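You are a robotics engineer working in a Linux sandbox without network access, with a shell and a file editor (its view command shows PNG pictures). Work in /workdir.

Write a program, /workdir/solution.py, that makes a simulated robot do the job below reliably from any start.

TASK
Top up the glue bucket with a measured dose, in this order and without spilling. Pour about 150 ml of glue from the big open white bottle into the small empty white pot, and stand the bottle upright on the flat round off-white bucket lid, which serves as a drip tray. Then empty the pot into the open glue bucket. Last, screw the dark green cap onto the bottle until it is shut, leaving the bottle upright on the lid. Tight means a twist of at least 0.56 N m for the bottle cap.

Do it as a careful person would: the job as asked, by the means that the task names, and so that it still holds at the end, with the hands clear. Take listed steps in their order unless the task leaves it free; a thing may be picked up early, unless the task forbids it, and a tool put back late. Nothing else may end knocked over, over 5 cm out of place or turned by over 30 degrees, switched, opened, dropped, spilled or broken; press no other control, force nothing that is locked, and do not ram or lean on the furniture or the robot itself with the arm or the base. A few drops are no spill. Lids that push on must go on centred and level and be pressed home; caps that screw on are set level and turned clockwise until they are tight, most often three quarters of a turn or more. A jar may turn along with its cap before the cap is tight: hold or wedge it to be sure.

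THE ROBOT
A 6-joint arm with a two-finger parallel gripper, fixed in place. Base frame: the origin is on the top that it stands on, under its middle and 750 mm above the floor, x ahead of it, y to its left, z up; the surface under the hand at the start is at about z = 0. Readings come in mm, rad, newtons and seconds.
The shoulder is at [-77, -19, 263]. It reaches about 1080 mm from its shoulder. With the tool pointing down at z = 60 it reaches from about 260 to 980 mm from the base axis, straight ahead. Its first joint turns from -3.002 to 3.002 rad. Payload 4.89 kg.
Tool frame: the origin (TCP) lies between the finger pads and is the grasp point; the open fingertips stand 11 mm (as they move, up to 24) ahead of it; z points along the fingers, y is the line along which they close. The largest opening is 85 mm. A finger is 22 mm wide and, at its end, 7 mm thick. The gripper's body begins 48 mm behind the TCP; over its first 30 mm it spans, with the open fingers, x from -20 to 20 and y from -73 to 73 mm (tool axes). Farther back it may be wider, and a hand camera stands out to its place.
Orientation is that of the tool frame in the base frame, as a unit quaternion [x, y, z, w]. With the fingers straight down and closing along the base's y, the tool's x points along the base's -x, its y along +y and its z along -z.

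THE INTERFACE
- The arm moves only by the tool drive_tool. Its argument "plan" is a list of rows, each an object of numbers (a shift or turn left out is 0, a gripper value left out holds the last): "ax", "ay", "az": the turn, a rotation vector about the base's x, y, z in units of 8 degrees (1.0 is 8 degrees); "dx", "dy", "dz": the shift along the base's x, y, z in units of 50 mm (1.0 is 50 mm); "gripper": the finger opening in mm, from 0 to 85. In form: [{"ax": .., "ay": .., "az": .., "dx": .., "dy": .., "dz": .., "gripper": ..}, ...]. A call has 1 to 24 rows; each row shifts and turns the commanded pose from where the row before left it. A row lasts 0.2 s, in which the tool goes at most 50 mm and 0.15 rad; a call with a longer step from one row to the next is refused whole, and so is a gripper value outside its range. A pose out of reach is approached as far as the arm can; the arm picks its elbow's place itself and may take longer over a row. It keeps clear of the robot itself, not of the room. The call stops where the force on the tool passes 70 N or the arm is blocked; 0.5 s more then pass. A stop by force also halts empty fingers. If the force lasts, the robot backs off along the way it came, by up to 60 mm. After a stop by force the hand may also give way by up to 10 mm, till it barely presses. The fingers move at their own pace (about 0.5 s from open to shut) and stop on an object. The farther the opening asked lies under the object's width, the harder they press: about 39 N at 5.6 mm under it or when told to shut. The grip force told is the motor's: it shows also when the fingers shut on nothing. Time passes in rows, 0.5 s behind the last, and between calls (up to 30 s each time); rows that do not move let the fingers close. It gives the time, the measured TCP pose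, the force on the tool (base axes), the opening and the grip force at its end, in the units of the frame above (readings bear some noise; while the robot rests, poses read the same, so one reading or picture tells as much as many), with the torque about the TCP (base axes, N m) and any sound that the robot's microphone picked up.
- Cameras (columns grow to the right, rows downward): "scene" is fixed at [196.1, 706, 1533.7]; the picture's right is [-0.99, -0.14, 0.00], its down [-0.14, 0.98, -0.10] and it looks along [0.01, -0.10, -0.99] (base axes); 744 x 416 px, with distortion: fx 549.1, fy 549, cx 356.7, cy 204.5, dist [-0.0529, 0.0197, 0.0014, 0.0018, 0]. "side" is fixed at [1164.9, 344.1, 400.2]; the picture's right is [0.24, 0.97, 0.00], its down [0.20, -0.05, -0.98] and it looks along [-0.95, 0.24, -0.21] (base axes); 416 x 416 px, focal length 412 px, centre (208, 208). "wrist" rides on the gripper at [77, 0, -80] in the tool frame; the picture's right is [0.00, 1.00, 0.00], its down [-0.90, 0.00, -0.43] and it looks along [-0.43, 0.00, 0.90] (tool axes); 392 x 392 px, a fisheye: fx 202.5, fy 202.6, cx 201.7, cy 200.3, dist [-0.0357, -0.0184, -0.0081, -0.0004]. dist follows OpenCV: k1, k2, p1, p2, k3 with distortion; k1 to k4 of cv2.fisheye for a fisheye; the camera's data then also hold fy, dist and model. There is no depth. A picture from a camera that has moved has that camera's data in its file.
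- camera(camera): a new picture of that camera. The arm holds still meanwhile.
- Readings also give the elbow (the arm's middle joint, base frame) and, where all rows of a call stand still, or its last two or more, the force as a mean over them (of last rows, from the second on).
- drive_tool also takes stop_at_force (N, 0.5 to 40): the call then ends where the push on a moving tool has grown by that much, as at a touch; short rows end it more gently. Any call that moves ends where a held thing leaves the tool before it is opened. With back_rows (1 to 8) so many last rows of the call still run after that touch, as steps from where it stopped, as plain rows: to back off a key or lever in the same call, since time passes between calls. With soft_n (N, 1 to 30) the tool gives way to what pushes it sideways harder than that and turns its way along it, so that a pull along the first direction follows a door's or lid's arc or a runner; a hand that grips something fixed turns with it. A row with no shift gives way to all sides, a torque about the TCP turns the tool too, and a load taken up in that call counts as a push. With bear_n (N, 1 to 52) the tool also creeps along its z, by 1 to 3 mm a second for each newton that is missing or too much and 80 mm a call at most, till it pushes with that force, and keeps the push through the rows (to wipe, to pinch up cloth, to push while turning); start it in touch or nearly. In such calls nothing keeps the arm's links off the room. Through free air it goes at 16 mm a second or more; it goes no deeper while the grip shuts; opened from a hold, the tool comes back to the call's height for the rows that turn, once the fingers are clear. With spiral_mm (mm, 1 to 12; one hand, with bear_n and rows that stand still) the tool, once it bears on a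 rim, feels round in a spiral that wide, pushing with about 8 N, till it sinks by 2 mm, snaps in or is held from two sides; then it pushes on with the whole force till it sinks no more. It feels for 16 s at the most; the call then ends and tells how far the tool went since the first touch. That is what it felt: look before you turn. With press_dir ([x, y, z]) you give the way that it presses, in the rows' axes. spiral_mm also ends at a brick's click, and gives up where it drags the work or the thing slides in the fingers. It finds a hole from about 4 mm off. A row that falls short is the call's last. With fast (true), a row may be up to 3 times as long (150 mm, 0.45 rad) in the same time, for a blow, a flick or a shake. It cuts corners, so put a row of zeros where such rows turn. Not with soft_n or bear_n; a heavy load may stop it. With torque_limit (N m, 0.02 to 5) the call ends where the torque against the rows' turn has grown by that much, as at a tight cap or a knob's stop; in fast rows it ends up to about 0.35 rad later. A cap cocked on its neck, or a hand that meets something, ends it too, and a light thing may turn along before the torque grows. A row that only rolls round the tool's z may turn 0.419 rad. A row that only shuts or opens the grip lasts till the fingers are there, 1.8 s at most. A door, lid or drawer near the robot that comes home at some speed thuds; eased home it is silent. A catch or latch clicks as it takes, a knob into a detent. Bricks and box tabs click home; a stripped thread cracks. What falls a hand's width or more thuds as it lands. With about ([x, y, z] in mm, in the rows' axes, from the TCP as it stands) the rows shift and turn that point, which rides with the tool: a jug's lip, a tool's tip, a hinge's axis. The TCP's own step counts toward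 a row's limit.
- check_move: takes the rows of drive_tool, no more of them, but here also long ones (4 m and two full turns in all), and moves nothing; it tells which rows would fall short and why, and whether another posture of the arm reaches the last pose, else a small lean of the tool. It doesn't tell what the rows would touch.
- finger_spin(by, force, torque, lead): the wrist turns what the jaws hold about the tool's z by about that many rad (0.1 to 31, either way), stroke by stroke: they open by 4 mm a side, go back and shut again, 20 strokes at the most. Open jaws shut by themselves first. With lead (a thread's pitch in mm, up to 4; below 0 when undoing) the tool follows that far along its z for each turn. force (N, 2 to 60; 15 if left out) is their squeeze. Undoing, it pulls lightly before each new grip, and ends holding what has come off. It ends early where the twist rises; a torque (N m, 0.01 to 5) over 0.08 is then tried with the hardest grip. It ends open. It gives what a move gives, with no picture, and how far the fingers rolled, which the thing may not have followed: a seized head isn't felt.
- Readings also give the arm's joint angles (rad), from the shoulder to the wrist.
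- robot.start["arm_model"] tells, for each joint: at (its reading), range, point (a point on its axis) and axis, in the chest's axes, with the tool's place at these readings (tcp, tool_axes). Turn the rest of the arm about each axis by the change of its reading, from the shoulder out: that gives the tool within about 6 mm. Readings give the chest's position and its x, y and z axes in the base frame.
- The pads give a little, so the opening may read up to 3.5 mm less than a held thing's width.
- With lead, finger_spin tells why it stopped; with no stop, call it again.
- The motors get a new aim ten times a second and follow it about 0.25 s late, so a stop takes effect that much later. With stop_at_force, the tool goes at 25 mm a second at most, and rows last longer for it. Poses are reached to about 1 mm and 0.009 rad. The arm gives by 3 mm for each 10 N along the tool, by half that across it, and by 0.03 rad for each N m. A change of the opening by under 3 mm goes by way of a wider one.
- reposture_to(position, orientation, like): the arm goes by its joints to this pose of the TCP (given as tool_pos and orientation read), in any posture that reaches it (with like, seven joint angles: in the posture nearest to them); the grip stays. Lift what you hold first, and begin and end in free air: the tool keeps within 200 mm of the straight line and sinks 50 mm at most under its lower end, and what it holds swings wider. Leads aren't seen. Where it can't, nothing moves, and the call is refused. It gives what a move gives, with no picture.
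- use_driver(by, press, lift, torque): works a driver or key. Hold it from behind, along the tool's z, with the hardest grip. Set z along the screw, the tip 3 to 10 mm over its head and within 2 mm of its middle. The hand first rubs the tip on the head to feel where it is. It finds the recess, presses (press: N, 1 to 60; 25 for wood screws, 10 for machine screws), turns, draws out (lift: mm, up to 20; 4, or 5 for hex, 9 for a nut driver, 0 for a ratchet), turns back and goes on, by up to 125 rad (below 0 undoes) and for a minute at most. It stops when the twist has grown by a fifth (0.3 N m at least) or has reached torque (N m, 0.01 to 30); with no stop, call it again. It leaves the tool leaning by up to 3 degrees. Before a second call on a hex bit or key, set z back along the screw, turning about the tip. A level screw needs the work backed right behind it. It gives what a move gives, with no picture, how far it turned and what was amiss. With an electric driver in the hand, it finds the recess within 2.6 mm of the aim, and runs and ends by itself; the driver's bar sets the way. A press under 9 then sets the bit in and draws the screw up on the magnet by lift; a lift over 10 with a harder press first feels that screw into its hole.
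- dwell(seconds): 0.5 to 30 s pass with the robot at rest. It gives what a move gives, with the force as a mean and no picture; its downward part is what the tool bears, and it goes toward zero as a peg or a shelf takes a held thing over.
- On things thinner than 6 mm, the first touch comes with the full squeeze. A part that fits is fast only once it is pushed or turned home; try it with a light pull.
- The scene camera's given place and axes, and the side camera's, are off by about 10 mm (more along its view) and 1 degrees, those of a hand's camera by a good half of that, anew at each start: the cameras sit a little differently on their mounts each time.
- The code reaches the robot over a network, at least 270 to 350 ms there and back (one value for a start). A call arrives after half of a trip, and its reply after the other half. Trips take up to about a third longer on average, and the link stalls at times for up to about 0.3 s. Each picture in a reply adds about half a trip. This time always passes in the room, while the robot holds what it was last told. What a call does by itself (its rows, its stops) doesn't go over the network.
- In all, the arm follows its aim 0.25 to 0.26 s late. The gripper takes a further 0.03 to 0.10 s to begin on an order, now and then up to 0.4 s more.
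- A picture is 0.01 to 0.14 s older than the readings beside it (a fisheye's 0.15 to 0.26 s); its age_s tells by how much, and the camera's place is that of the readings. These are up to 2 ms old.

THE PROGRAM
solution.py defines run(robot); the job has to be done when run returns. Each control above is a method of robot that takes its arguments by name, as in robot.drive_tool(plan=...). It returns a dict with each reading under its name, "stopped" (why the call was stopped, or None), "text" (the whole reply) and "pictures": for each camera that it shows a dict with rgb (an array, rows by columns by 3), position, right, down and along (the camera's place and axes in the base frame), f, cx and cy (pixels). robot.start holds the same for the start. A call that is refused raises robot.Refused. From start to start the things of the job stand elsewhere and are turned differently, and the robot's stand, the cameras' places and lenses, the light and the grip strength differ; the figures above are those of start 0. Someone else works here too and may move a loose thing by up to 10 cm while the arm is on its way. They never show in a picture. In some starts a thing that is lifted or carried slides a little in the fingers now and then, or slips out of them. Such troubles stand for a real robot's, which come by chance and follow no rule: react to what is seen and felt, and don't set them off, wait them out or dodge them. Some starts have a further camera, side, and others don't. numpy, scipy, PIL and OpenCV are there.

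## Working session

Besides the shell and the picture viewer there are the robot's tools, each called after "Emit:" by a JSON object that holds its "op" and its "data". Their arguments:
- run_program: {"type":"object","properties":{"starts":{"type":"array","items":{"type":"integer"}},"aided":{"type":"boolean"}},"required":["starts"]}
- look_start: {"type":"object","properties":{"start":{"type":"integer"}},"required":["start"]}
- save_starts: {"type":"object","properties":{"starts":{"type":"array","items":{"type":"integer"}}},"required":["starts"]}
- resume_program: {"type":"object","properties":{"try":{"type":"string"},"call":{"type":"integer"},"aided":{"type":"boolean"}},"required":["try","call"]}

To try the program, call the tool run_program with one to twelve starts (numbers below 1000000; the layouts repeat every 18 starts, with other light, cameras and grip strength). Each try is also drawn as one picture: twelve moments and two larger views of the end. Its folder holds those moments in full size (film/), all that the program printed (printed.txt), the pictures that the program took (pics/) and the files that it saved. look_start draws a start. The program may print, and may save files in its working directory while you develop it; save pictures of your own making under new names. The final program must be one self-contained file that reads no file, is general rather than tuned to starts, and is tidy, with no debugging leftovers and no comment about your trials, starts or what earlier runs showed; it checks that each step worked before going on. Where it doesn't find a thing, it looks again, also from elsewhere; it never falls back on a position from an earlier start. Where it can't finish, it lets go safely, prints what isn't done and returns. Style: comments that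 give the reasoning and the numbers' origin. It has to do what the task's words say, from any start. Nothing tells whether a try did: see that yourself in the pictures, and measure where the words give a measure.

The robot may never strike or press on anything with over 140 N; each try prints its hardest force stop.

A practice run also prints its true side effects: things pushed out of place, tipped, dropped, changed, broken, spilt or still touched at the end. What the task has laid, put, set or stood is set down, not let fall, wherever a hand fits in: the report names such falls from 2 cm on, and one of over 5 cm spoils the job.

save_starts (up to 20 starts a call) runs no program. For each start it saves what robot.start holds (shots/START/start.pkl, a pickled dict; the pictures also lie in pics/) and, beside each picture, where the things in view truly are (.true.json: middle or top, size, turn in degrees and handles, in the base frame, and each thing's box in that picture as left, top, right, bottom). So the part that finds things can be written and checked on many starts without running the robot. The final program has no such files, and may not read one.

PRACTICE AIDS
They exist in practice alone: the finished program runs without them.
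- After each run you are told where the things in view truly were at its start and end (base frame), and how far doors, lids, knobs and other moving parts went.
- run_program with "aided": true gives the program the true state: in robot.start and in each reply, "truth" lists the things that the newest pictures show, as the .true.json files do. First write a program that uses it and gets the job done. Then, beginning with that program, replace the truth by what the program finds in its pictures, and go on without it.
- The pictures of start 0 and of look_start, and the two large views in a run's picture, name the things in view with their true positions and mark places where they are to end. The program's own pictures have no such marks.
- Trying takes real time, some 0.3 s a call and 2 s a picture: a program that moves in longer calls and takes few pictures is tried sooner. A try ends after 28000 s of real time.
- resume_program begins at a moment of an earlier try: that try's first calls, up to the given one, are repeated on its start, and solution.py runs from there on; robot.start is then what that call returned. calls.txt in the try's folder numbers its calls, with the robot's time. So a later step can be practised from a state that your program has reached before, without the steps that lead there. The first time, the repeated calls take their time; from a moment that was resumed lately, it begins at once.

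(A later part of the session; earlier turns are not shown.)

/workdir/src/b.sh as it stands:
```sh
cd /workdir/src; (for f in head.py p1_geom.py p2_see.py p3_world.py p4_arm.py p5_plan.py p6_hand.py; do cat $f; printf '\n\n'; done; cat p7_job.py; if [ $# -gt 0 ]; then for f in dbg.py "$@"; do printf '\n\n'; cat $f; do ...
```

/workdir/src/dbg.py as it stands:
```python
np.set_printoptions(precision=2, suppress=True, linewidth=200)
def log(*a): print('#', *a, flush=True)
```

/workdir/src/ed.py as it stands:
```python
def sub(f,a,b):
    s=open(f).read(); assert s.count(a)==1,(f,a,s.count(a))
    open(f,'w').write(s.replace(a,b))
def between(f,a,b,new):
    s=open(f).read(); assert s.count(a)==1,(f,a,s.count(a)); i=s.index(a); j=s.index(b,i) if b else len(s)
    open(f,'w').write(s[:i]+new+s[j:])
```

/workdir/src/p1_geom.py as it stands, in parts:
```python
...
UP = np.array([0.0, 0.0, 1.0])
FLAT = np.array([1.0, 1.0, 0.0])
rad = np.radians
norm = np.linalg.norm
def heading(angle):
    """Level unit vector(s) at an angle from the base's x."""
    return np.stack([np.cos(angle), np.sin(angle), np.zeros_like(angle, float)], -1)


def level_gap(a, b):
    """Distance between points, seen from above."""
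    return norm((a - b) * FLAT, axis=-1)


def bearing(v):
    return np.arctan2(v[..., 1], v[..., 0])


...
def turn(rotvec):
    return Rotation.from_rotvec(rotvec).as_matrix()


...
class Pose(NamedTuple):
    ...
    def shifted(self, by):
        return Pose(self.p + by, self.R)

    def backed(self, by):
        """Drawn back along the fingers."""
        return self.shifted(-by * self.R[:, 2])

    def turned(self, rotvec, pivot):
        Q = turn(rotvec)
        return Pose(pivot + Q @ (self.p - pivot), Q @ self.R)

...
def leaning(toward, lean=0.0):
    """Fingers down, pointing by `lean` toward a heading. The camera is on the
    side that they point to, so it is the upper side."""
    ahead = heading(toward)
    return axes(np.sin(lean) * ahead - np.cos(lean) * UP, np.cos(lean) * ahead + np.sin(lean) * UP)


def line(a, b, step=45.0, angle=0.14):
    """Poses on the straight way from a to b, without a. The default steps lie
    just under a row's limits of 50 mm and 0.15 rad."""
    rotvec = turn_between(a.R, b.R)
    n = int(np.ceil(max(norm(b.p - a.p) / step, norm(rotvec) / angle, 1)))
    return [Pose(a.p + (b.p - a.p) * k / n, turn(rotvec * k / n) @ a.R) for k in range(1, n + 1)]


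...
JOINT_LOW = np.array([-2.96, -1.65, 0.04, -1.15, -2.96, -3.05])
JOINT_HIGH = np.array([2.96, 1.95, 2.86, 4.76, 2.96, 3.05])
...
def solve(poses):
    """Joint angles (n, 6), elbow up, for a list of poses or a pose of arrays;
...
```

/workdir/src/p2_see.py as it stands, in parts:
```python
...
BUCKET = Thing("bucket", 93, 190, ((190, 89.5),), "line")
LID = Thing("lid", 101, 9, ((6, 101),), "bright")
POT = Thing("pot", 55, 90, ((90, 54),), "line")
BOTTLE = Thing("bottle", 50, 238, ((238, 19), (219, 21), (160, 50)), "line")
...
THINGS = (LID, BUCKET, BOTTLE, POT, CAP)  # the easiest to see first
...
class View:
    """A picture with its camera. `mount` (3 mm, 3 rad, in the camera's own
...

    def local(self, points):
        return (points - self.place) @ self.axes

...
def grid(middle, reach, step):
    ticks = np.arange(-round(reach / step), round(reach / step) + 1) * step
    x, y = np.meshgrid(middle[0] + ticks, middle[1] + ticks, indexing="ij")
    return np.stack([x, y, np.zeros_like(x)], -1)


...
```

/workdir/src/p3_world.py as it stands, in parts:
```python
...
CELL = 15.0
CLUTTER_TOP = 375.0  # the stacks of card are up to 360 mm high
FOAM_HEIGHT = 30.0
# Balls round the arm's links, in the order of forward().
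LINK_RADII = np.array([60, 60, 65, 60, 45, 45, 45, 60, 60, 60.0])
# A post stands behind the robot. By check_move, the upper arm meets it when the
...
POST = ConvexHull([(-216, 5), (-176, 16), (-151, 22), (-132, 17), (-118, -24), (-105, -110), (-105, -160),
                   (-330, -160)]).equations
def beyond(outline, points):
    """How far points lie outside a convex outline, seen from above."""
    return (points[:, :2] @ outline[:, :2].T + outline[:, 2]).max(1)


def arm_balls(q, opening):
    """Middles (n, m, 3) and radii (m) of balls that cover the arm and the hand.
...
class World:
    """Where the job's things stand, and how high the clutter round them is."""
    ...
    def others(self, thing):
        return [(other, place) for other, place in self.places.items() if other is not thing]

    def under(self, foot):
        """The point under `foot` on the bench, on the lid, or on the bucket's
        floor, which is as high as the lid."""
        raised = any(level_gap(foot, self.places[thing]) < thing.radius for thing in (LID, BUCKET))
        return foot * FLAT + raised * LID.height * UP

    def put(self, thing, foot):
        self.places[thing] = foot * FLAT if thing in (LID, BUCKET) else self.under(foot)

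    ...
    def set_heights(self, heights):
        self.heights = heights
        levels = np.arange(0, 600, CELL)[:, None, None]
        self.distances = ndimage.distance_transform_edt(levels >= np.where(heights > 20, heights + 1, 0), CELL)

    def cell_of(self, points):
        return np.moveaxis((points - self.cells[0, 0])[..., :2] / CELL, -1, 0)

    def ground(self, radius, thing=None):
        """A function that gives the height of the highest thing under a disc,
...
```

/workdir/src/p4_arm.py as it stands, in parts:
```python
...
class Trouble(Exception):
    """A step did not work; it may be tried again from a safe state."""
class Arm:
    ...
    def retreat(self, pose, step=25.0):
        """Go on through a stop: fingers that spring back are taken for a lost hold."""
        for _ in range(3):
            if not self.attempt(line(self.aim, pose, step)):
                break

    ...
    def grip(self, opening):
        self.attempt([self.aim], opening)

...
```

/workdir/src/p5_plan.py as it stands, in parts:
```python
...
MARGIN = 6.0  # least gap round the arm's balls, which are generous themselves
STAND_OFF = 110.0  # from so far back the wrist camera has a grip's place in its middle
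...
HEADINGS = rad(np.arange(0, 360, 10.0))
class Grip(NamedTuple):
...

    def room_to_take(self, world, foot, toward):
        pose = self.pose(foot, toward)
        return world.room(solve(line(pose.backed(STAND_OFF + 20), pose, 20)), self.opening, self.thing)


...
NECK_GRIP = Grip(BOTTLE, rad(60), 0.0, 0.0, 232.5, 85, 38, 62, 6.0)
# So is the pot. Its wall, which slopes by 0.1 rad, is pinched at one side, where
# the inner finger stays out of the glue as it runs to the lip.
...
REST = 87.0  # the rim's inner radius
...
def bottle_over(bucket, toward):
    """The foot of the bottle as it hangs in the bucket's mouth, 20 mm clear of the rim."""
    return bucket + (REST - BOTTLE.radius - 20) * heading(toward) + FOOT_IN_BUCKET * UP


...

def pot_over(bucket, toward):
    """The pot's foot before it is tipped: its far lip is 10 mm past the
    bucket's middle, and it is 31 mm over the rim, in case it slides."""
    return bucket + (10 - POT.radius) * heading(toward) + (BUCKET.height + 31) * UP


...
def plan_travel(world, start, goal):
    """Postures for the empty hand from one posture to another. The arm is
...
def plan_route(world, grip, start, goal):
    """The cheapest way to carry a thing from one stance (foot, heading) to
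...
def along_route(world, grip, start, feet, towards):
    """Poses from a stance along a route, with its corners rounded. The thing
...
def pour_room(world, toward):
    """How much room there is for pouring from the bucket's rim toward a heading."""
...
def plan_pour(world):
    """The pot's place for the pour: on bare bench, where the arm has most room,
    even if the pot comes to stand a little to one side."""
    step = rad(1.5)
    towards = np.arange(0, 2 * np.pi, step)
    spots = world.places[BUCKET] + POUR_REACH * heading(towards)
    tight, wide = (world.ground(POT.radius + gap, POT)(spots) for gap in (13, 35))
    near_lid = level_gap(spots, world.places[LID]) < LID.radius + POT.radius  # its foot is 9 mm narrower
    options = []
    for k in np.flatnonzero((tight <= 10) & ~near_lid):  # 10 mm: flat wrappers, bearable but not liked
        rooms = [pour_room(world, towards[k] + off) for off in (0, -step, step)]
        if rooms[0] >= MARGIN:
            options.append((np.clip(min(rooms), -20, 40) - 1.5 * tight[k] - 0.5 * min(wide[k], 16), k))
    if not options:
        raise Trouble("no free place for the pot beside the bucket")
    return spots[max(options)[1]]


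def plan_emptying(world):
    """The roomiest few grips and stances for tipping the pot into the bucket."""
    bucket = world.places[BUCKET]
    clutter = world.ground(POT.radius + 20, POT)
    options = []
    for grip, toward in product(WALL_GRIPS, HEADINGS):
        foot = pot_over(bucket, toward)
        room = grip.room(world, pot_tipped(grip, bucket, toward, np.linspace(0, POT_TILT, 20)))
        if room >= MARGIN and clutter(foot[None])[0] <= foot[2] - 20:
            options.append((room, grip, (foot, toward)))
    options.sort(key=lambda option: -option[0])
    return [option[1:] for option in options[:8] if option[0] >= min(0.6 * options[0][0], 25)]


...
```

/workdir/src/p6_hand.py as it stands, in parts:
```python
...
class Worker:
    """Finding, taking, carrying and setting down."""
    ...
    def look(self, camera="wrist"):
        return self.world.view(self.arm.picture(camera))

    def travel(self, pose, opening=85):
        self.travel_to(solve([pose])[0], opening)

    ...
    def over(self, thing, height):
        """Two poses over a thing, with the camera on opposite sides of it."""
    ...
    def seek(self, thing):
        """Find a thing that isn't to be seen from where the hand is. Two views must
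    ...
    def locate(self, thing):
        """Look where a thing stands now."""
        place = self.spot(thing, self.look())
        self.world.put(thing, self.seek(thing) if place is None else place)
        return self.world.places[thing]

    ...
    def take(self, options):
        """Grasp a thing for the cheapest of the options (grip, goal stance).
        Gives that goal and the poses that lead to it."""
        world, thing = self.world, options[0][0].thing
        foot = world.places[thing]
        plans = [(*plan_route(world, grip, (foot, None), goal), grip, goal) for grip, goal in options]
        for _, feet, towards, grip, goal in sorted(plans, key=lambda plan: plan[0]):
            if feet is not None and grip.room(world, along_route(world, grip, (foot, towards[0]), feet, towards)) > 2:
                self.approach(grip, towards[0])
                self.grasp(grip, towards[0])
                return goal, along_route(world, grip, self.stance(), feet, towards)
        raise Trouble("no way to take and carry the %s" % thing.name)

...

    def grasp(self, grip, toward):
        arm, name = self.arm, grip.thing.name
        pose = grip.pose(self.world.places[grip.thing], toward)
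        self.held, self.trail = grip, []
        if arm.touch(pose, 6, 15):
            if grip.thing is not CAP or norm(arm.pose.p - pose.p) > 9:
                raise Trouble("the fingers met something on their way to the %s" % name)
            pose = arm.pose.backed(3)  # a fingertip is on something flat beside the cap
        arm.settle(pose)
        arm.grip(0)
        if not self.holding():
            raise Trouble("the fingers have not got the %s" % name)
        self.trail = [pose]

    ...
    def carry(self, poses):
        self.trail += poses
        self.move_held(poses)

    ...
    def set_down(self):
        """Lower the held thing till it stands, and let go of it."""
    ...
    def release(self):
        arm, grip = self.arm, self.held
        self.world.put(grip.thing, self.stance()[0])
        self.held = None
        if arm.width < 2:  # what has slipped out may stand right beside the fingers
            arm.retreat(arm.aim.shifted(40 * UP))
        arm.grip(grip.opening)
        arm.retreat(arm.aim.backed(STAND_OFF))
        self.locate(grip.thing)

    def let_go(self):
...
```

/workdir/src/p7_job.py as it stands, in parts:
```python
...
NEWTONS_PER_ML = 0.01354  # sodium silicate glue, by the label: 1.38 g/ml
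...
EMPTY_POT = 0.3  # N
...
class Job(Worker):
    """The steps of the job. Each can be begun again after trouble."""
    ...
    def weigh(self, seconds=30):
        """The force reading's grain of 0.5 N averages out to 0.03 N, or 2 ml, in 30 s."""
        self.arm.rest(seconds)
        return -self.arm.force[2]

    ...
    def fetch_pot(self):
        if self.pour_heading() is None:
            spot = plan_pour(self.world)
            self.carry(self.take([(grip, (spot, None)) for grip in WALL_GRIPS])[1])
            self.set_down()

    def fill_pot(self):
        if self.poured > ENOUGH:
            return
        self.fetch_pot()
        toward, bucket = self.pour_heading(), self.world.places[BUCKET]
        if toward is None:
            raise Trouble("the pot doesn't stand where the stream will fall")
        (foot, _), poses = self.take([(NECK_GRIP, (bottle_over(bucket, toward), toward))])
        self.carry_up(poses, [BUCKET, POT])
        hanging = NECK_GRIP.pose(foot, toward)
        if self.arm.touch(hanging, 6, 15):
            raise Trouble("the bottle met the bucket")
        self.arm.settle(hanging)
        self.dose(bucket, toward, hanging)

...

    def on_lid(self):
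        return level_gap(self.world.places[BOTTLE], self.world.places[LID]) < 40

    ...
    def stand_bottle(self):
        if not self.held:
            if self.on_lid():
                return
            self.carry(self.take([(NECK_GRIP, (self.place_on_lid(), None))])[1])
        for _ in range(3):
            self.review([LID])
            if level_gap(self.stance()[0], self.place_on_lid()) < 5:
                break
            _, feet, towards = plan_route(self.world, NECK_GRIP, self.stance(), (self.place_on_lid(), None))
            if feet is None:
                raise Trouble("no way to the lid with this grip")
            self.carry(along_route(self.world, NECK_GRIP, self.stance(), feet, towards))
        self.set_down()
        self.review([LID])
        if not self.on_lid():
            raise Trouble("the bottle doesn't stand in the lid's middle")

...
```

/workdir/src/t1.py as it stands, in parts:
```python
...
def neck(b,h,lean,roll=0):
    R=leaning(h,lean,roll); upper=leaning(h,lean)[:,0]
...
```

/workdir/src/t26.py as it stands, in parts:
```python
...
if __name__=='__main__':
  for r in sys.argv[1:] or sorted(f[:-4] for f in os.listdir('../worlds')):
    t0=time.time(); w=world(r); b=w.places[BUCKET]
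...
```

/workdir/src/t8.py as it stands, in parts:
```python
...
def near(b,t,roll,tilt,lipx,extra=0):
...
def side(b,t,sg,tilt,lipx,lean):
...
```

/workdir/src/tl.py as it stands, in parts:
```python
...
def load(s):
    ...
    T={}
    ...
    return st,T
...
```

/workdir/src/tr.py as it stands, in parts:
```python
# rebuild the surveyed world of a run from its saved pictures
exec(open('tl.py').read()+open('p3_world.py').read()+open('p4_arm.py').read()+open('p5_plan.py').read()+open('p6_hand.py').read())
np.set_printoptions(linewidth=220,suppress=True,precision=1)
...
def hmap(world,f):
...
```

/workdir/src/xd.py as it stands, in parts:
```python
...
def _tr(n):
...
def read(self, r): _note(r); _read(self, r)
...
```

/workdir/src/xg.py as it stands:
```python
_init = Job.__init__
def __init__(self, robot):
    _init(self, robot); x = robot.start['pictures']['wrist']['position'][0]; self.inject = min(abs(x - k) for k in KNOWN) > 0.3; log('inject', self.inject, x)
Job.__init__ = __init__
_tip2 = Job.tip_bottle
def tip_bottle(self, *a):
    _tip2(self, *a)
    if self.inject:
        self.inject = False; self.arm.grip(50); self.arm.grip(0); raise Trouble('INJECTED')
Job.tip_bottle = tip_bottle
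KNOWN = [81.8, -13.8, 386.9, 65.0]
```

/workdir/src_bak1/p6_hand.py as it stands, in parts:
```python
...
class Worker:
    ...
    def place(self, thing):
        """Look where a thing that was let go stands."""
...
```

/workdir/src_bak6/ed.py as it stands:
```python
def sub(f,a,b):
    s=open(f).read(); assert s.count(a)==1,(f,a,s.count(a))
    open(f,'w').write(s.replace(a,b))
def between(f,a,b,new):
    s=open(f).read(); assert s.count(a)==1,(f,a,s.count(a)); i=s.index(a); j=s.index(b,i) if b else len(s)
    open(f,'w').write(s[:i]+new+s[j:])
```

View /tmp/m.png

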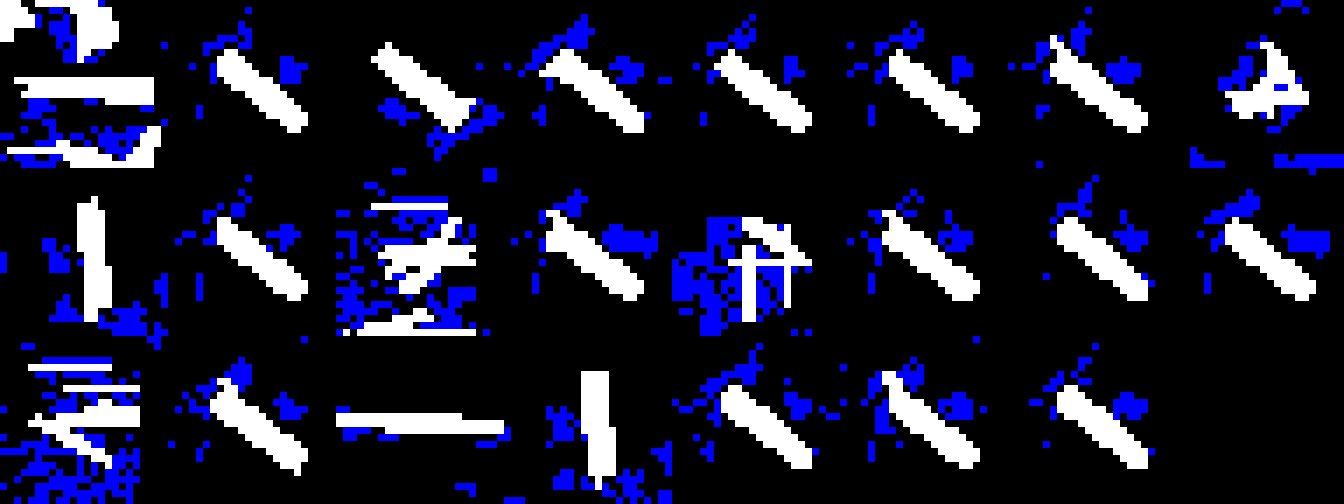

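```bash
cd /workdir/src; cat > /tmp/x.py <<'E'
from ed import *
between('p3_world.py','''        patches = ndimage.label(ndimage.binary_opening(foam''','''        for thing, place in self.places.items():
            away''','''        # The strip is straight and 240 mm long. Bare bench between two dark things is pale too, but in short patches.
        offsets = grid((0, 0), 5, 1)
        bars = [(abs(offsets @ across - 0.5) < 1) & (norm(offsets, axis=-1) < 5.3)
                for across in heading(rad(np.arange(0, 180, 10.0)))]
        foam = np.any([ndimage.binary_opening(foam, bar) for bar in bars], 0)
''')
E
PYTHONPATH=. python /tmp/x.py; cat t25.py; nproc; ls ../worlds/*.pkl | sed 's/.*\///; s/.pkl//' > /tmp/ws; echo 050_start1 >> /tmp/ws; echo 050_start3 >> /tmp/ws; echo 050_start112 >> /tmp/ws; time (cat /tmp/ws | xargs -P 4 -n 3 python t25.py > /tmp/o 2>&1); tail -5 /tmp/o; sed -i "s/os.listdir('..\/worlds'))/os.listdir('..\/worlds') if f.endswith('.pkl'))/" t26.py; time (cat /tmp/ws | xargs -P 4 -n 3 python t26.py > /tmp/o2 2>&1); grep -E "room \[|NONE|no free|Error" /tmp/o2
```

```text
exec(open('tr.py').read())
import sys,pickle,os
os.makedirs('../worlds',exist_ok=True)
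for r in sys.argv[1:]:
    try:
        w=replay(r).world
        pickle.dump(({t.name:p for t,p in w.places.items()},w.heights,w.bench),open(f'../worlds/{r}.pkl','wb')); print(r,{t.name:p[:2].round() for t,p in w.places.items()})
    except Exception as e: print(r,'ERR',repr(e))
2
047_start115 {'lid': array([290., 562.]), 'bucket': array([268., 271.]), 'bottle': array([103., 824.]), 'pot': array([551., 796.]), 'cap': array([  1., 778.])}
047_start119 {'lid': array([280., 622.]), 'bucket': array([268., 323.]), 'bottle': array([141., 843.]), 'pot': array([549., 694.]), 'cap': array([  0., 830.])}
050_start115 {'lid': array([290., 562.]), 'bucket': array([268., 272.]), 'bottle': array([103., 823.]), 'pot': array([550., 796.]), 'cap': array([  1., 778.])}
050_start14 {'lid': array([238., 732.]), 'bucket': array([268., 270.]), 'bottle': array([ 36., 650.]), 'pot': array([593., 655.]), 'cap': array([  0., 778.])}
050_start112 {'lid': array([280., 621.]), 'bucket': array([269., 321.]), 'bottle': array([223., 821.]), 'pot': array([484., 674.]), 'cap': array([  1., 828.])}
047_start110 u 126 room [21, 21, 20, 20, 20] lidgap 37
047_start111 u 126 room [23, 22, 22, 21, 21] lidgap 38
047_start112 u 126 room [23, 22, 22, 22, 21] lidgap 38
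046_start17 u 132 room [21, 21, 20, 18, 17] lidgap 39
047_start108 u 141 room [39, 39, 39, 39, 37] lidgap 94
047_start109 u -78 room [27, 27, 28, 29, 27] lidgap 137
028_start12 u 150 room [22, 22, 22, 23, 20] lidgap 151
028_start13 u 132 room [20, 20, 20, 20, 19] lidgap 185
028_start16 u -31 room [19, 19, 19, 20, 18] lidgap 145
029_start16 u -31 room [26, 26, 27, 28, 23] lidgap 142
046_start14 u 68 room [21, 22, 22, 22, 21] lidgap 82
046_start15 u 132 room [22, 22, 20, 19, 18] lidgap 67
047_start119 u 126 room [23, 22, 22, 22, 21] lidgap 38
050_start115 u 51 room [-1000, 14, 15, 15, 15] lidgap 18
050_start14 u 66 room [20, 21, 22, 22, 21] lidgap 89
047_start116 u 126 room [23, 23, 22, 22, 22] lidgap 38
047_start117 u 126 room [21, 22, 22, 22, 22] lidgap 38
047_start118 u 132 room [36, 37, 37, 37, 37] lidgap 67
047_start113 u 81 room [22, 22, 22, 22, 22] lidgap 108
    pot c2114 take 350(50) goal 340 rows 36 zmax 221 high 18 room 50 39 | NONE cap 6.2s
047_start114 u 126 room [21, 21, 22, 22, 21] lidgap 38
047_start115 u 51 room [-1000, 14, 15, 15, 15] lidgap 18
050_start7 u 51 room [-1000, 14, 15, 15, 15] lidgap 17
050_start1 u -78 room [27, 27, 28, 29, 26] lidgap 136
050_start3 u 126 room [21, 22, 22, 21, 21] lidgap 38
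050_start112 u 126 room [23, 22, 22, 22, 21] lidgap 38
real	1m10.978s
user	2m15.760s
sys	0m2.054s

real	0m40.934s
user	1m17.088s
sys	0m1.620s
```

```bash
cd /workdir/src; cat > /tmp/x.py <<'E'
from ed import *
# --- seeing
sub('p2_see.py','''    def local(self, points):
''','''    def righted(self, tilt, pivot):
        """The view turned with the room, so that what leans by `tilt` about a pivot stands upright."""
        view = View(self.picture)
        view.place, view.axes = Pose(self.place, self.axes).turned(-tilt, pivot)
        return view

    def local(self, points):
''')
# --- world
sub('p3_world.py','''FOAM_HEIGHT = 30.0
''','''FOAM_HEIGHT = 30.0
BUCKET_FLOOR = 4.0
''')
between('p3_world.py','''    def under(self, foot):''','''    def put(self, thing, foot):''','''    def in_bucket(self, foot):
        return level_gap(foot, self.places[BUCKET]) < BUCKET.radius

    def under(self, foot):
        """The point under `foot` on the bench, on the lid, or on the bucket's floor."""
        on_lid = level_gap(foot, self.places[LID]) < LID.radius
        return foot * FLAT + (BUCKET_FLOOR if self.in_bucket(foot) else on_lid * LID.height) * UP

''')
# --- planning
sub('p5_plan.py','''def pot_over(bucket, toward):''','''def bottle_wedged(bucket, toward):
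    """Mouth and tilt of a bottle that has slipped into the bucket and leans toward a
    heading, with its side on the rim and its foot against the opposite wall."""
    return bucket + 75 * heading(toward) + 237 * UP, np.cross(UP, heading(toward)) * rad(28.5)


def bottle_righted(bucket, foot, tilt, toward):
    """The hand's poses as it stands such a bottle up in the bucket's middle. The foot
    only just clears the floor, so that the neck can't twist far in the fingers."""
    upright = bucket + (BUCKET_FLOOR + NECK_GRIP.sag + 4) * UP
    shares = np.linspace(1, 0, 13)
    feet = upright + np.outer(shares, foot - upright)
    return [NECK_GRIP.pose(foot, toward).turned(share * tilt, foot) for share, foot in zip(shares, feet)]


def pot_over(bucket, toward):''')
sub('p5_plan.py','''    def room_to_take(self, world, foot, toward):
        pose = self.pose(foot, toward)
        return world.room(solve(line(pose.backed(STAND_OFF + 20), pose, 20)), self.opening, self.thing)
''','''    def room_to_pass(self, world, start, end):
        return world.room(solve(line(start, end, 20)), self.opening, self.thing)

    def room_to_take(self, world, foot, toward):
        pose = self.pose(foot, toward)
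        return self.room_to_pass(world, pose.backed(STAND_OFF + 20), pose)
''')
between('p5_plan.py','''    tight, wide = (world.ground(POT.radius + gap''','''    if not options:
        raise Trouble("no free place''','''    under, close, near = (world.ground(POT.radius + gap, POT)(spots) for gap in (3, 13, 35))
    at_lid = level_gap(spots, world.places[LID]) < LID.radius + POT.radius  # its foot is 9 mm narrower
    options = []
    for k in np.flatnonzero((under <= 10) & ~at_lid):  # 10 mm: flat wrappers, bearable but not liked
        rooms = [pour_room(world, towards[k] + off) for off in (0, -step, step)]
        if rooms[0] >= MARGIN:
            crowding = 100 * (close[k] > 10) + 1.5 * close[k] + 0.5 * min(near[k], 16)
            options.append((np.clip(min(rooms), -20, 40) - crowding, k))
''')
sub('p5_plan.py','''def plan_emptying(world):''','''def plan_righting(world, foot, tilt):
    """The roomiest way to stand up a bottle that leans in the bucket."""
    def room(poses):
        return min(NECK_GRIP.room(world, poses), *(NECK_GRIP.room_to_pass(world, pose.backed(STAND_OFF + 20), pose)
                                                   for pose in (poses[0], poses[-1])))

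    poses = max((bottle_righted(world.places[BUCKET], foot, tilt, toward) for toward in HEADINGS), key=room)
    if room(poses) < MARGIN:
        raise Trouble("no room to stand the bottle up in the bucket")
    return poses


def plan_emptying(world):''')
# --- hand
sub('p6_hand.py','''                self.grasp(grip, towards[0])
''','''                self.grasp(grip, grip.pose(world.places[thing], towards[0]))
''')
sub('p6_hand.py','''    def grasp(self, grip, toward):
        arm, name = self.arm, grip.thing.name
        pose = grip.pose(self.world.places[grip.thing], toward)
''','''    def grasp(self, grip, pose):
        arm, name = self.arm, grip.thing.name
''')
sub('p6_hand.py','''        arm.retreat(arm.aim.backed(STAND_OFF))
        self.locate(grip.thing)
''','''        arm.retreat(max(arm.aim.backed(STAND_OFF), arm.aim.shifted(STAND_OFF * UP),
                        key=lambda pose: min(grip.room_to_pass(self.world, arm.aim, pose), MARGIN)))
        if grip is not NECK_GRIP or not self.world.in_bucket(self.world.places[BOTTLE]):
            self.locate(grip.thing)
''')
# --- job
sub('p7_job.py','''        self.fetch_pot()
        toward, bucket''','''        self.right_bottle()
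        self.fetch_pot()
        toward, bucket''')
sub('p7_job.py','''    def on_lid(self):''','''    def right_bottle(self):
        """A bottle that has slipped out over the bucket mostly leans in it. It is
        stood up there first, so that it can be taken with the usual grip."""
        world = self.world
        if not world.in_bucket(world.places[BOTTLE]):
            return
        for _ in range(3):
            foot, tilt = self.look_into_bucket()
            world.put(BOTTLE, foot + turn(tilt) @ UP * BOTTLE.height)
            if not tilt.any():
                return
            print("Standing the bottle up in the bucket.")
            poses = plan_righting(world, foot, tilt)
            self.travel(poses[0].backed(STAND_OFF), NECK_GRIP.opening)
            self.grasp(NECK_GRIP, poses[0])
            self.carry(poses[1:])
            self.set_down()
        raise Trouble("the bottle doesn't stay upright in the bucket")

    def look_into_bucket(self):
        """The foot and the tilt of the bottle: upright, or wedged toward any side."""
        views = []
        for pose in self.over(BUCKET, 250):
            self.travel(pose)
            views.append(self.look())
        bucket = self.world.places[BUCKET]
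        guesses = [(bucket + (BUCKET_FLOOR + BOTTLE.height) * UP, np.zeros(3), REST - BOTTLE.radius)]
        guesses += [(*bottle_wedged(bucket, toward), 10) for toward in HEADINGS]
        found = []
        for mouth, tilt, reach in guesses:
            foot, score = search([view.righted(tilt, mouth) for view in views], BOTTLE, mouth - BOTTLE.height * UP, reach, 2)
            found.append((score, mouth + turn(tilt) @ (foot - mouth), tilt))
        score, foot, tilt = max(found, key=lambda guess: guess[0])
        return (foot, tilt) if score > 0.25 else (self.seek(BOTTLE), np.zeros(3))

    def on_lid(self):''')
sub('p7_job.py','''            if self.on_lid():
                return
            self.carry(self.take([(NECK_GRIP''','''            if self.on_lid():
                return
            self.right_bottle()
            self.carry(self.take([(NECK_GRIP''')
open('dbg.py','w').write('''np.set_printoptions(precision=2, suppress=True, linewidth=200)
_LOG = open('log.txt', 'w')
import builtins as _b
def log(*a): _b.print('#', *a, file=_LOG, flush=True)
def print(*a, **k): _b.print(*a, **k); _b.print(*a, file=_LOG, flush=True)
''')
E
PYTHONPATH=. python /tmp/x.py; cat > t32.py <<'E'
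exec(open('tr.py').read()+open('p7_job.py').read())
import pickle,time
_s=search; S=[]
def search(*a,**k):
    r=_s(*a,**k); S.append(r[1]); return r
for g in sorted(glob.glob('../worlds/lean_*')):
    pics,mounts,pl,h,bench=pickle.load(open(g,'rb'))
    j=Job.__new__(Job); w=j.world=World(); w.mounts=mounts; w.set_heights(h); w.bench=bench
    for t in THINGS: w.places[t]=pl[t.name]
    top=[v for v in map(w.view,pics) if 500<v.place[2]<560][:2]
    j.over=lambda *a:[0,1]; j.travel=lambda *a:None; j.look=lambda:top.pop(0); S.clear(); t0=time.time()
    foot,tilt=j.look_into_bucket(); b=w.places[BUCKET]; m=foot+turn(tilt)@UP*238
    print(g[15:-3],'foot',foot-b,'mouth',m,'psi %.0f'%np.degrees(bearing(m-b)),'%.1fs'%(time.time()-t0),(np.array(S)*100).round().astype(int))
    w.put(BOTTLE,m); w.places[POT]=plan_pour(w)
    def room(poses): return min(NECK_GRIP.room(w, poses), *(NECK_GRIP.room_to_pass(w, pose.backed(STAND_OFF + 20), pose) for pose in (poses[0], poses[-1])))
    print('    ',np.array([max(room(bottle_righted(b,foot,tilt,t)),-99) for t in HEADINGS]).round().astype(int))
E
python t32.py
```

```text
047_start111 foot [19.2 35.2 28.7] mouth [231.4 257.7 237.8] psi -121 1.0s [27  7  9 12 14 16 17 18 19 17 11 13 11  7  8 10 13 11 12 10 12 19 16 12 36 48 35  6 12 15 12  6  6 10 12 11  9]
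     [-99 -99 -99 -99 -99 -99 -99 -99 -99 -99 -68 -68 -68 -62 -64 -66 -63 -54 -38 -34 -24 -21 -21 -20 -18 -14 -11  -9  -8  -5  -3  -4 -13 -20 -20 -20]
050_start1 foot [-21.4 -29.7  26.7] mouth [749.   31.7 235.8] psi 63 0.9s [33 11 14 18 19 19 36 54 47 14 21 23 20 11 16 18 15  7  6  7  7  9 10  7  7  8  8 10  9  5  8 11  8  9 10 14 13]
     [  8   7   5   1  -3  -8 -14 -19 -24 -29 -33 -99 -99 -99 -99 -99 -99 -99 -99 -99 -99 -99 -99 -99 -99 -99 -99 -68 -99 -99 -68 -38 -99 -99 -99 -99]
050_start112 foot [-17.6  29.9  25.7] mouth [308.2 252.9 234.9] psi -60 0.9s [35 15 15 14 15 15 10 12 12 15 15 12  6  4 13 13 13 15 16  6  5 13 13  9  8 10 11 16 18  8 47 48 36 17 23 23 14]
     [-99 -99 -99 -99 -99 -99 -99 -99 -99 -68 -68 -68 -68 -68 -68 -52 -68 -38 -23  -6   1   9  12  14  14  15  16  14   8   3  -4  -9 -29 -38 -59 -67]
050_start14 foot [-29.7  22.9  27.2] mouth [325.7 220.1 236.4] psi -41 1.0s [31 23  9 12 19 24 23 20 13 14 11 10 10 11 12 15 15 12  7  9 13 15 15 12 12 11  8  8  9 13 13  6 47 52 39 14 21]
     [-99 -99 -99 -99 -99 -99 -99 -99 -68 -68 -68 -68 -68 -68 -68 -64 -39 -46 -68 -68 -58 -42 -28 -13   7  15  15  16  17  18  12   0 -18 -51 -48 -30]
050_start3 foot [19.5 29.8 26.2] mouth [230.9 253.4 235.3] psi -119 0.9s [37  9 13 15 11  9 12 12 12 11 11  8  6  8  8  9 10  9  6 14 18 17 15 11 30 49 46  6 15 19 14 13  6 10 15 19 18]
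     [-99 -99 -99 -99 -99 -99 -99 -99 -99 -99 -68 -68 -68 -68 -68 -68 -68 -68 -49 -38 -29 -27 -24 -24 -22 -18 -16 -13 -12  -8  -5  -7 -16 -20 -20 -21]
```

```bash
cd /workdir/src; cat > t33.py <<'E'
exec(open('tr.py').read()+open('p7_job.py').read())
import pickle,time
def world(r):
    pl,h,bench=pickle.load(open(f'../worlds/{r}.pkl','rb')); w=World(); w.set_heights(h); w.bench=bench
    for t in THINGS: w.places[t]=pl[t.name]
    return w
def righted(g,bucket, foot, tilt, toward):
    upright = bucket + (BUCKET_FLOOR + NECK_GRIP.sag + 4) * UP
    shares = np.linspace(1, 0, 7)
    feet = upright + np.outer(shares, foot - upright)
    return [g.pose(foot, toward).turned(share * tilt, foot) for share, foot in zip(shares, feet)]
for r in ['047_start111','050_start1','050_start14','050_start7','047_start108','029_start16','047_start113']:
    w=world(r); b=w.places[BUCKET]; S=plan_pour(w); u=bearing(S-b); w.places[POT]=S; print(r,np.degrees(u).round())
    for lean,op in ((60,85),(60,62),(30,62),(0,62)):
        g=NECK_GRIP._replace(lean=rad(lean),opening=op,over=232.5+(60-lean)/6); out=[]
        for psi in u+np.pi+rad(np.arange(-180,180,30)):
            m,tilt=bottle_wedged(b,psi); foot=m-turn(tilt)@UP*238; w.put(BOTTLE,m)
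            def room(poses): return min(g.room(w, poses), *(g.room_to_pass(w, pose.backed(80), pose) for pose in (poses[0], poses[-1])))
            out.append(max(room(righted(g,b,foot,tilt,t)) for t in HEADINGS[::2]))
        print('   ',lean,op,np.array(out).round().astype(int))
E
time python t33.py
```

```text
047_start111 126.0
    60 85 [ 25  21  18  17 -17 -16  19  18  17  21  25  26]
    60 62 [ 25  21  21  16 -14 -16  19  17  16  23  25  26]
    30 62 [ 30  25  21  -8 -36 -38 -13  23  30  30  30  30]
    0 62 [ 27  27 -37 -29 -52 -52 -19  23  27  27  27  27]
050_start1 -78.0
    60 85 [ 22  22  18  14 -20  18  19  22  18  17  18  25]
    60 62 [ 23  22  17  14 -20  18  20  22  19  16  19  25]
    30 62 [ 30  26  20 -19 -38 -12  17  29  27  29  28  29]
    0 62 [   30    28 -1000 -1000   -52   -24     2    29    32    31    32    31]
050_start14 66.0
    60 85 [ 25  26  25  19  21  18   1 -14  17  18  17  21]
    60 62 [ 25  26  25  20  21  20   1 -14  17  17  16  23]
    30 62 [ 30  30  30  23  18  -5 -36 -38 -13  21  19  25]
    0 62 [ 16  16  16 -13 -68   9 -51 -52 -29  16  16  16]
050_start7 51.0
    60 85 [ 25  26  25  22  22  21  17 -19   5  17  17  23]
    60 62 [ 25  26  25  23  22  21  15 -19   5  19  17  23]
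    30 62 [ 29  31  29  26  19   2 -15 -38 -30   6  29  31]
    0 62 [   15    15    15     8   -38   -31 -1000   -52   -40   -10    15    15]
047_start108 141.0
    60 85 [ 22  22  18   7 -16  11  20  17  18  20  26  25]
    60 62 [ 23  22  21   7 -16  11  20  17  19  22  26  25]
    30 62 [ 26  26  18 -26 -38 -24  11  29  31  29  31  29]
    0 62 [ 32   1 -52 -37 -52 -35  -6  31  32  31  32  31]
029_start16 -31.0
    60 85 [ 25  24  19  14 -21  14  19  21  19  18  17  22]
    60 62 [ 25  24  18  14 -21  14  19  21  21  19  17  23]
    30 62 [ 29  27  22 -23 -38 -22  19  30  29  30  29  30]
    0 62 [   31    30 -1000 -1000   -52   -36     6    30    31    32    31    32]
047_start113 81.0
    60 85 [ 26  25  22  19  18  10 -15 -12  17  18  18  25]
    60 62 [ 26  25  23  20  21  10 -15 -12  16  18  19  25]
    30 62 [ 31  29  26  22  15 -22 -38 -35   3  22  29  29]
    0 62 [ 28  28  28   1 -68 -33 -52 -52  -5  23  28  28]
real	0m21.925s
user	0m21.673s
sys	0m0.387s
```

```bash
cd /workdir/src; cat > t34.py <<'E'
exec(open('t33.py').read().split("for r in [")[0])
def parts(self,q,opening,thing):
    possible = ((q > JOINT_LOW + 0.03) & (q < JOINT_HIGH - 0.03)).all(0)
    q=np.nan_to_num(q); middles, radii = arm_balls(q, opening)
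    gaps = ndimage.map_coordinates(self.distances, [middles[..., 2] / CELL, *self.cell_of(middles)],order=1, mode="nearest") - CELL / 2-radii
    o='clut %d(b%d)'%(gaps.min(),gaps.min(0).argmin())
    for other, place in self.others(thing):
        g=np.hypot(np.maximum(level_gap(middles, place) - other.radius, 0), np.maximum(middles[..., 2] - place[2] - other.height, 0))-radii
        if g.min()<20: o+=' %s %d(b%d)'%(other.name,g.min(),g.min(0).argmin())
    return o+' post %d elbow %d q5 %d'%(beyond(POST, middles[:, 2]).min(),100*(2.9-q[:,2].max()),100*(1.3 - abs(q[:, 4] - np.pi / 2)).min())+' lim %s'%np.flatnonzero(~possible)
w=world('047_start111'); b=w.places[BUCKET]; w.places[POT]=plan_pour(w)
for psi in rad([-120,-170]):
  m,tilt=bottle_wedged(b,psi); foot=m-turn(tilt)@UP*238; w.put(BOTTLE,m)
  for lean in (60,80):
    g=NECK_GRIP._replace(lean=rad(lean),opening=62)
    for t in rad(np.arange(-160,30,20)):
        P=righted(g,b,foot,tilt,t); P=line(P[0].backed(80),P[0],20)+P
        print(np.degrees(psi).round(),lean,np.degrees(t).round(),parts(w,solve(P),62,BOTTLE))
hmap(w,'/tmp/m.png')
E
python t34.py
```

```text
-120.0 60 -160.0 clut -25(b13) bucket 16(b15) post 166 elbow 74 q5 109 lim []
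-120.0 60 -140.0 clut -21(b13) post 144 elbow 78 q5 126 lim []
-120.0 60 -120.0 clut -19(b13) post 120 elbow 77 q5 107 lim []
-120.0 60 -100.0 clut -13(b13) post 95 elbow 73 q5 87 lim []
-120.0 60 -80.0 clut -9(b13) bucket 16(b18) post 69 elbow 64 q5 68 lim []
-120.0 60 -60.0 clut -4(b13) bucket 14(b18) post 49 elbow 51 q5 47 lim []
-120.0 60 -40.0 clut -11(b18) bucket 13(b18) post 36 elbow 33 q5 26 lim []
-120.0 60 -20.0 clut -14(b18) bucket 13(b18) post 44 elbow 16 q5 10 lim []
-120.0 60 0.0 clut -24(b19) bucket 15(b18) post 136 elbow 7 q5 5 lim []
-120.0 60 20.0 clut -52(b5) bucket 18(b18) post 179 elbow 1 q5 52 lim [2 3]
-120.0 80 -160.0 clut -11(b17) bucket 17(b15) post 264 elbow 91 q5 113 lim []
-120.0 80 -140.0 clut 0(b15) post 236 elbow 95 q5 125 lim []
-120.0 80 -120.0 clut 8(b15) post 206 elbow 95 q5 105 lim []
-120.0 80 -100.0 clut 17(b15) post 176 elbow 91 q5 83 lim []
-120.0 80 -80.0 clut 9(b18) bucket 17(b18) post 147 elbow 83 q5 61 lim []
-120.0 80 -60.0 clut -2(b18) bucket 15(b18) post 125 elbow 71 q5 37 lim []
-120.0 80 -40.0 clut -11(b18) bucket 14(b18) post 107 elbow 56 q5 11 lim []
-120.0 80 -20.0 clut -15(b18) bucket 15(b18) post 95 elbow 31 q5 -18 lim [4]
-120.0 80 0.0 clut -67(b7) bucket 3(b7) post 301 elbow 38 q5 -17 lim [3 4 5]
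-120.0 80 20.0 clut -67(b7) bucket 2(b5) post 358 elbow 22 q5 29 lim [3 5]
-170.0 60 -160.0 clut 21(b16) post 132 elbow 80 q5 114 lim []
-170.0 60 -140.0 clut 34(b15) bucket 18(b18) post 152 elbow 90 q5 120 lim []
-170.0 60 -120.0 clut 42(b15) bucket 15(b18) post 162 elbow 96 q5 100 lim []
-170.0 60 -100.0 clut 53(b15) bucket 13(b18) post 169 elbow 97 q5 80 lim []
-170.0 60 -80.0 clut 48(b19) bucket 13(b18) post 172 elbow 94 q5 60 lim []
-170.0 60 -60.0 clut 32(b20) bucket 14(b18) post 154 elbow 87 q5 39 lim []
-170.0 60 -40.0 clut 21(b20) bucket 16(b18) post 110 elbow 70 q5 16 lim []
-170.0 60 -20.0 clut -7(b7) post 98 elbow 44 q5 -8 lim [4]
-170.0 60 0.0 clut -55(b7) post 68 elbow 27 q5 -23 lim [4]
-170.0 60 20.0 clut -20(b7) post 179 elbow 12 q5 -2 lim [3 5]
-170.0 80 -160.0 clut 23(b16) post 223 elbow 94 q5 112 lim []
-170.0 80 -140.0 clut 33(b15) bucket 19(b18) post 236 elbow 105 q5 126 lim []
-170.0 80 -120.0 clut 42(b15) bucket 16(b18) post 239 elbow 112 q5 105 lim []
-170.0 80 -100.0 clut 53(b15) bucket 14(b18) post 256 elbow 115 q5 83 lim []
-170.0 80 -80.0 clut 47(b20) bucket 14(b18) post 265 elbow 113 q5 61 lim []
-170.0 80 -60.0 clut 25(b20) bucket 15(b18) post 244 elbow 107 q5 37 lim []
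-170.0 80 -40.0 clut -2(b20) bucket 16(b19) post 185 elbow 85 q5 12 lim []
-170.0 80 -20.0 clut -20(b10) bucket 16(b19) post 138 elbow 47 q5 -15 lim [4]
-170.0 80 0.0 clut -52(b8) bucket -11(b7) post 300 elbow 38 q5 -4 lim [3 5]
-170.0 80 20.0 clut -67(b7) bucket 6(b6) post 358 elbow 22 q5 20 lim [3 5]
```

View /tmp/m.png

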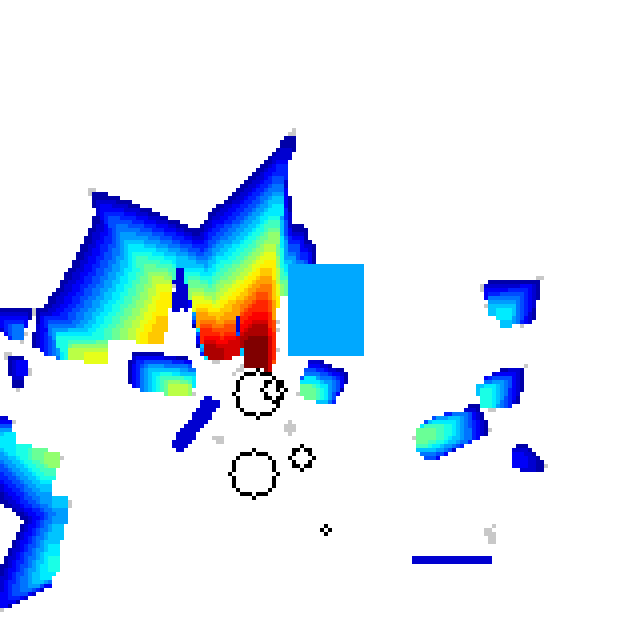

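```bash
cd /workdir/src; cat > /tmp/x.py <<'E'
from ed import *
sub('p5_plan.py','''# So is the pot.''','''# A flatter hand keeps the camera back from what stands behind the neck.
NECK_GRIPS = [NECK_GRIP, NECK_GRIP._replace(lean=rad(82), over=229.5)]
# The pot is too wide as well.''')
sub('p5_plan.py','''# The pot is too wide as well. Its wall, which slopes by 0.1 rad, is pinched at one side, where
# the inner finger stays out of the glue as it runs to the lip.''','''# The pot is too wide as well. Its wall, which slopes by 0.1 rad, is pinched at one
# side, where the inner finger stays out of the glue as it runs to the lip.''')
between('p5_plan.py','''def bottle_righted(''','''def pot_over(''','''def bottle_righted(grip, bucket, foot, tilt, toward):
    """The hand's poses as it stands such a bottle up in the bucket's middle. The foot
    only just clears the floor, so that the neck can't twist far in the fingers."""
    upright = bucket + (BUCKET_FLOOR + grip.sag + 4) * UP
    shares = np.linspace(1, 0, 13)
    feet = upright + np.outer(shares, foot - upright)
    return [grip.pose(foot, toward).turned(share * tilt, foot) for share, foot in zip(shares, feet)]


''')
between('p5_plan.py','''def plan_righting(''','''def plan_emptying(''','''def plan_righting(world, foot, tilt):
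    """The roomiest grip and poses for standing up a bottle that leans in the bucket."""
    options = []
    for grip, toward in product(NECK_GRIPS, HEADINGS):
        poses = bottle_righted(grip, world.places[BUCKET], foot, tilt, toward)
        rooms = [grip.room_to_pass(world, pose.backed(STAND_OFF), pose) for pose in (poses[0], poses[-1])]
        options.append((min(grip.room(world, poses), *rooms), grip, poses))
    room, grip, poses = max(options, key=lambda option: option[0])
    if room < MARGIN:
        raise Trouble("no room to stand the bottle up in the bucket")
    return grip, poses


''')
sub('p7_job.py','''            poses = plan_righting(world, foot, tilt)
            self.travel(poses[0].backed(STAND_OFF), NECK_GRIP.opening)
            self.grasp(NECK_GRIP, poses[0])
''','''            grip, poses = plan_righting(world, foot, tilt)
            self.travel(poses[0].backed(STAND_OFF), grip.opening)
            self.grasp(grip, poses[0])
''')
sub('p6_hand.py','''        if grip is not NECK_GRIP or not self.world.in_bucket(self.world.places[BOTTLE]):
            self.locate(grip.thing)''','''        if grip.thing is not BOTTLE or not self.world.in_bucket(self.world.places[BOTTLE]):  # there it may lean
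            self.locate(grip.thing)''')
E
PYTHONPATH=. python /tmp/x.py; cat > t35.py <<'E'
exec(open('t33.py').read().split("for r in [")[0])
for r in ['047_start111','050_start1','050_start14','050_start7','047_start108','029_start16','047_start113']:
    w=world(r); b=w.places[BUCKET]; S=plan_pour(w); u=bearing(S-b); w.places[POT]=S; out=[]
    for psi in u+np.pi+rad(np.arange(-90,91,15)):
        m,tilt=bottle_wedged(b,psi); foot=m-turn(tilt)@UP*238; w.put(BOTTLE,m)
        try:
            g,P=plan_righting(w,foot,tilt); o='%d/%d'%(np.degrees(g.lean),g.room(w,P))
            top=solve([Pose(b+440*UP,leaning(bearing(b)+1.57))])[0]
            if plan_travel(w,top,solve([P[0].backed(110)])[0]) is None: o+='NT'
        except Trouble: o='--'
        out.append(o)
    w.put(BOTTLE,b); c,f,t=plan_route(w,NECK_GRIP,(w.places[BOTTLE],None),(bottle_over(b,u),u))
    print(r,np.degrees(u).round(),' '.join(out),'| retake',c,None if f is None else (len(f),np.degrees(t[0]).round(),NECK_GRIP.room(w,along_route(w,NECK_GRIP,(w.places[BOTTLE],t[0]),f,t))))
E
time python t35.py
```

```text
047_start111 126.0 59/18 82/17 82/10 82/7 82/11 82/18 59/19 59/20 59/19 59/18 59/17 59/21 59/22 | retake 898.1517843859752 (7, np.float64(186.0), np.float64(45.75716267319056))
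050_start1 -78.0 59/15 -- -- 82/11 59/18 59/17 59/20 59/20 59/20 59/17 59/21 59/21 59/21NT | retake 1047.1194354019356 (3, np.float64(-58.0), np.float64(28.018542478090612))
050_start14 66.0 59/22 59/19 59/21 59/20 59/18 59/17NT 82/13 82/9 82/9 82/16 59/18 59/18 59/18 | retake 2226.891634095466 (14, np.float64(196.0), np.float64(24.80369458351946))
050_start7 51.0 59/24 59/22 59/22 59/23 59/20 59/19 82/18 82/15 82/11 82/10 82/15 59/19 59/18 | retake 2796.995037033732 (15, np.float64(191.0), np.float64(25.306695433793315))
047_start108 141.0 82/18 82/10 82/8 82/12 82/18 59/19 59/20 59/18 59/17 59/17 59/20 59/21 59/23NT | retake 815.6708649409399 (6, np.float64(191.0), np.float64(46.84874699579896))
029_start16 -31.0 59/15 -- -- 82/6 82/16 59/18 59/19 82/20 59/20 59/18 59/23 59/21 59/21NT | retake 1024.7733255896223 (3, np.float64(-11.0), np.float64(26.273677336395814))
047_start113 81.0 59/20 82/20 59/19 59/19 82/18 82/11 -- 82/6 82/10 82/18 59/18 59/18 59/18 | retake 2108.503125034384 (12, np.float64(191.0), np.float64(25.30512397414826))
real	0m23.906s
user	0m23.799s
sys	0m0.300s
```

```bash
cd /workdir/src; cat > /tmp/x.py <<'E'
from ed import *
between('p5_plan.py','''    room, grip, poses = max(options, key=lambda option: option[0])''','''def plan_emptying(''','''    for room, grip, poses in sorted(options, key=lambda option: -option[0]):
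        if room >= MARGIN / 2 and plan_travel(world, q, solve([poses[0].backed(STAND_OFF)])[0]) is not None:
            return grip, poses
    raise Trouble("no room to stand the bottle up in the bucket")


''')
sub('p5_plan.py','''def plan_righting(world, foot, tilt):
    """The roomiest grip and poses for standing up a bottle that leans in the bucket."""''','''def plan_righting(world, q, foot, tilt):
    """The roomiest grip and poses for standing up a bottle that leans in the bucket,
    among those to which there is a way from the posture q."""''')
sub('p7_job.py','plan_righting(world, foot, tilt)','plan_righting(world, self.arm.q, foot, tilt)')
E
PYTHONPATH=. python /tmp/x.py; cat >> xg.py <<'E'
_lib = Job.look_into_bucket
def look_into_bucket(self):
    f, t = _lib(self); log('INTO', f, np.degrees(norm(t)), 'centre', f + turn(t) @ UP * 119, _tr('bottle')); return f, t
Job.look_into_bucket = look_into_bucket
_cu = Worker.carry_up
def carry_up(self, *a):
    _cu(self, *a)
    if self.held.thing is POT: log('POTWEIGHT ml', (self.weigh(30) - EMPTY_POT) / NEWTONS_PER_ML)
Worker.carry_up = carry_up
E
bash b.sh xd.py xg.py
```

```text
(no output)
```

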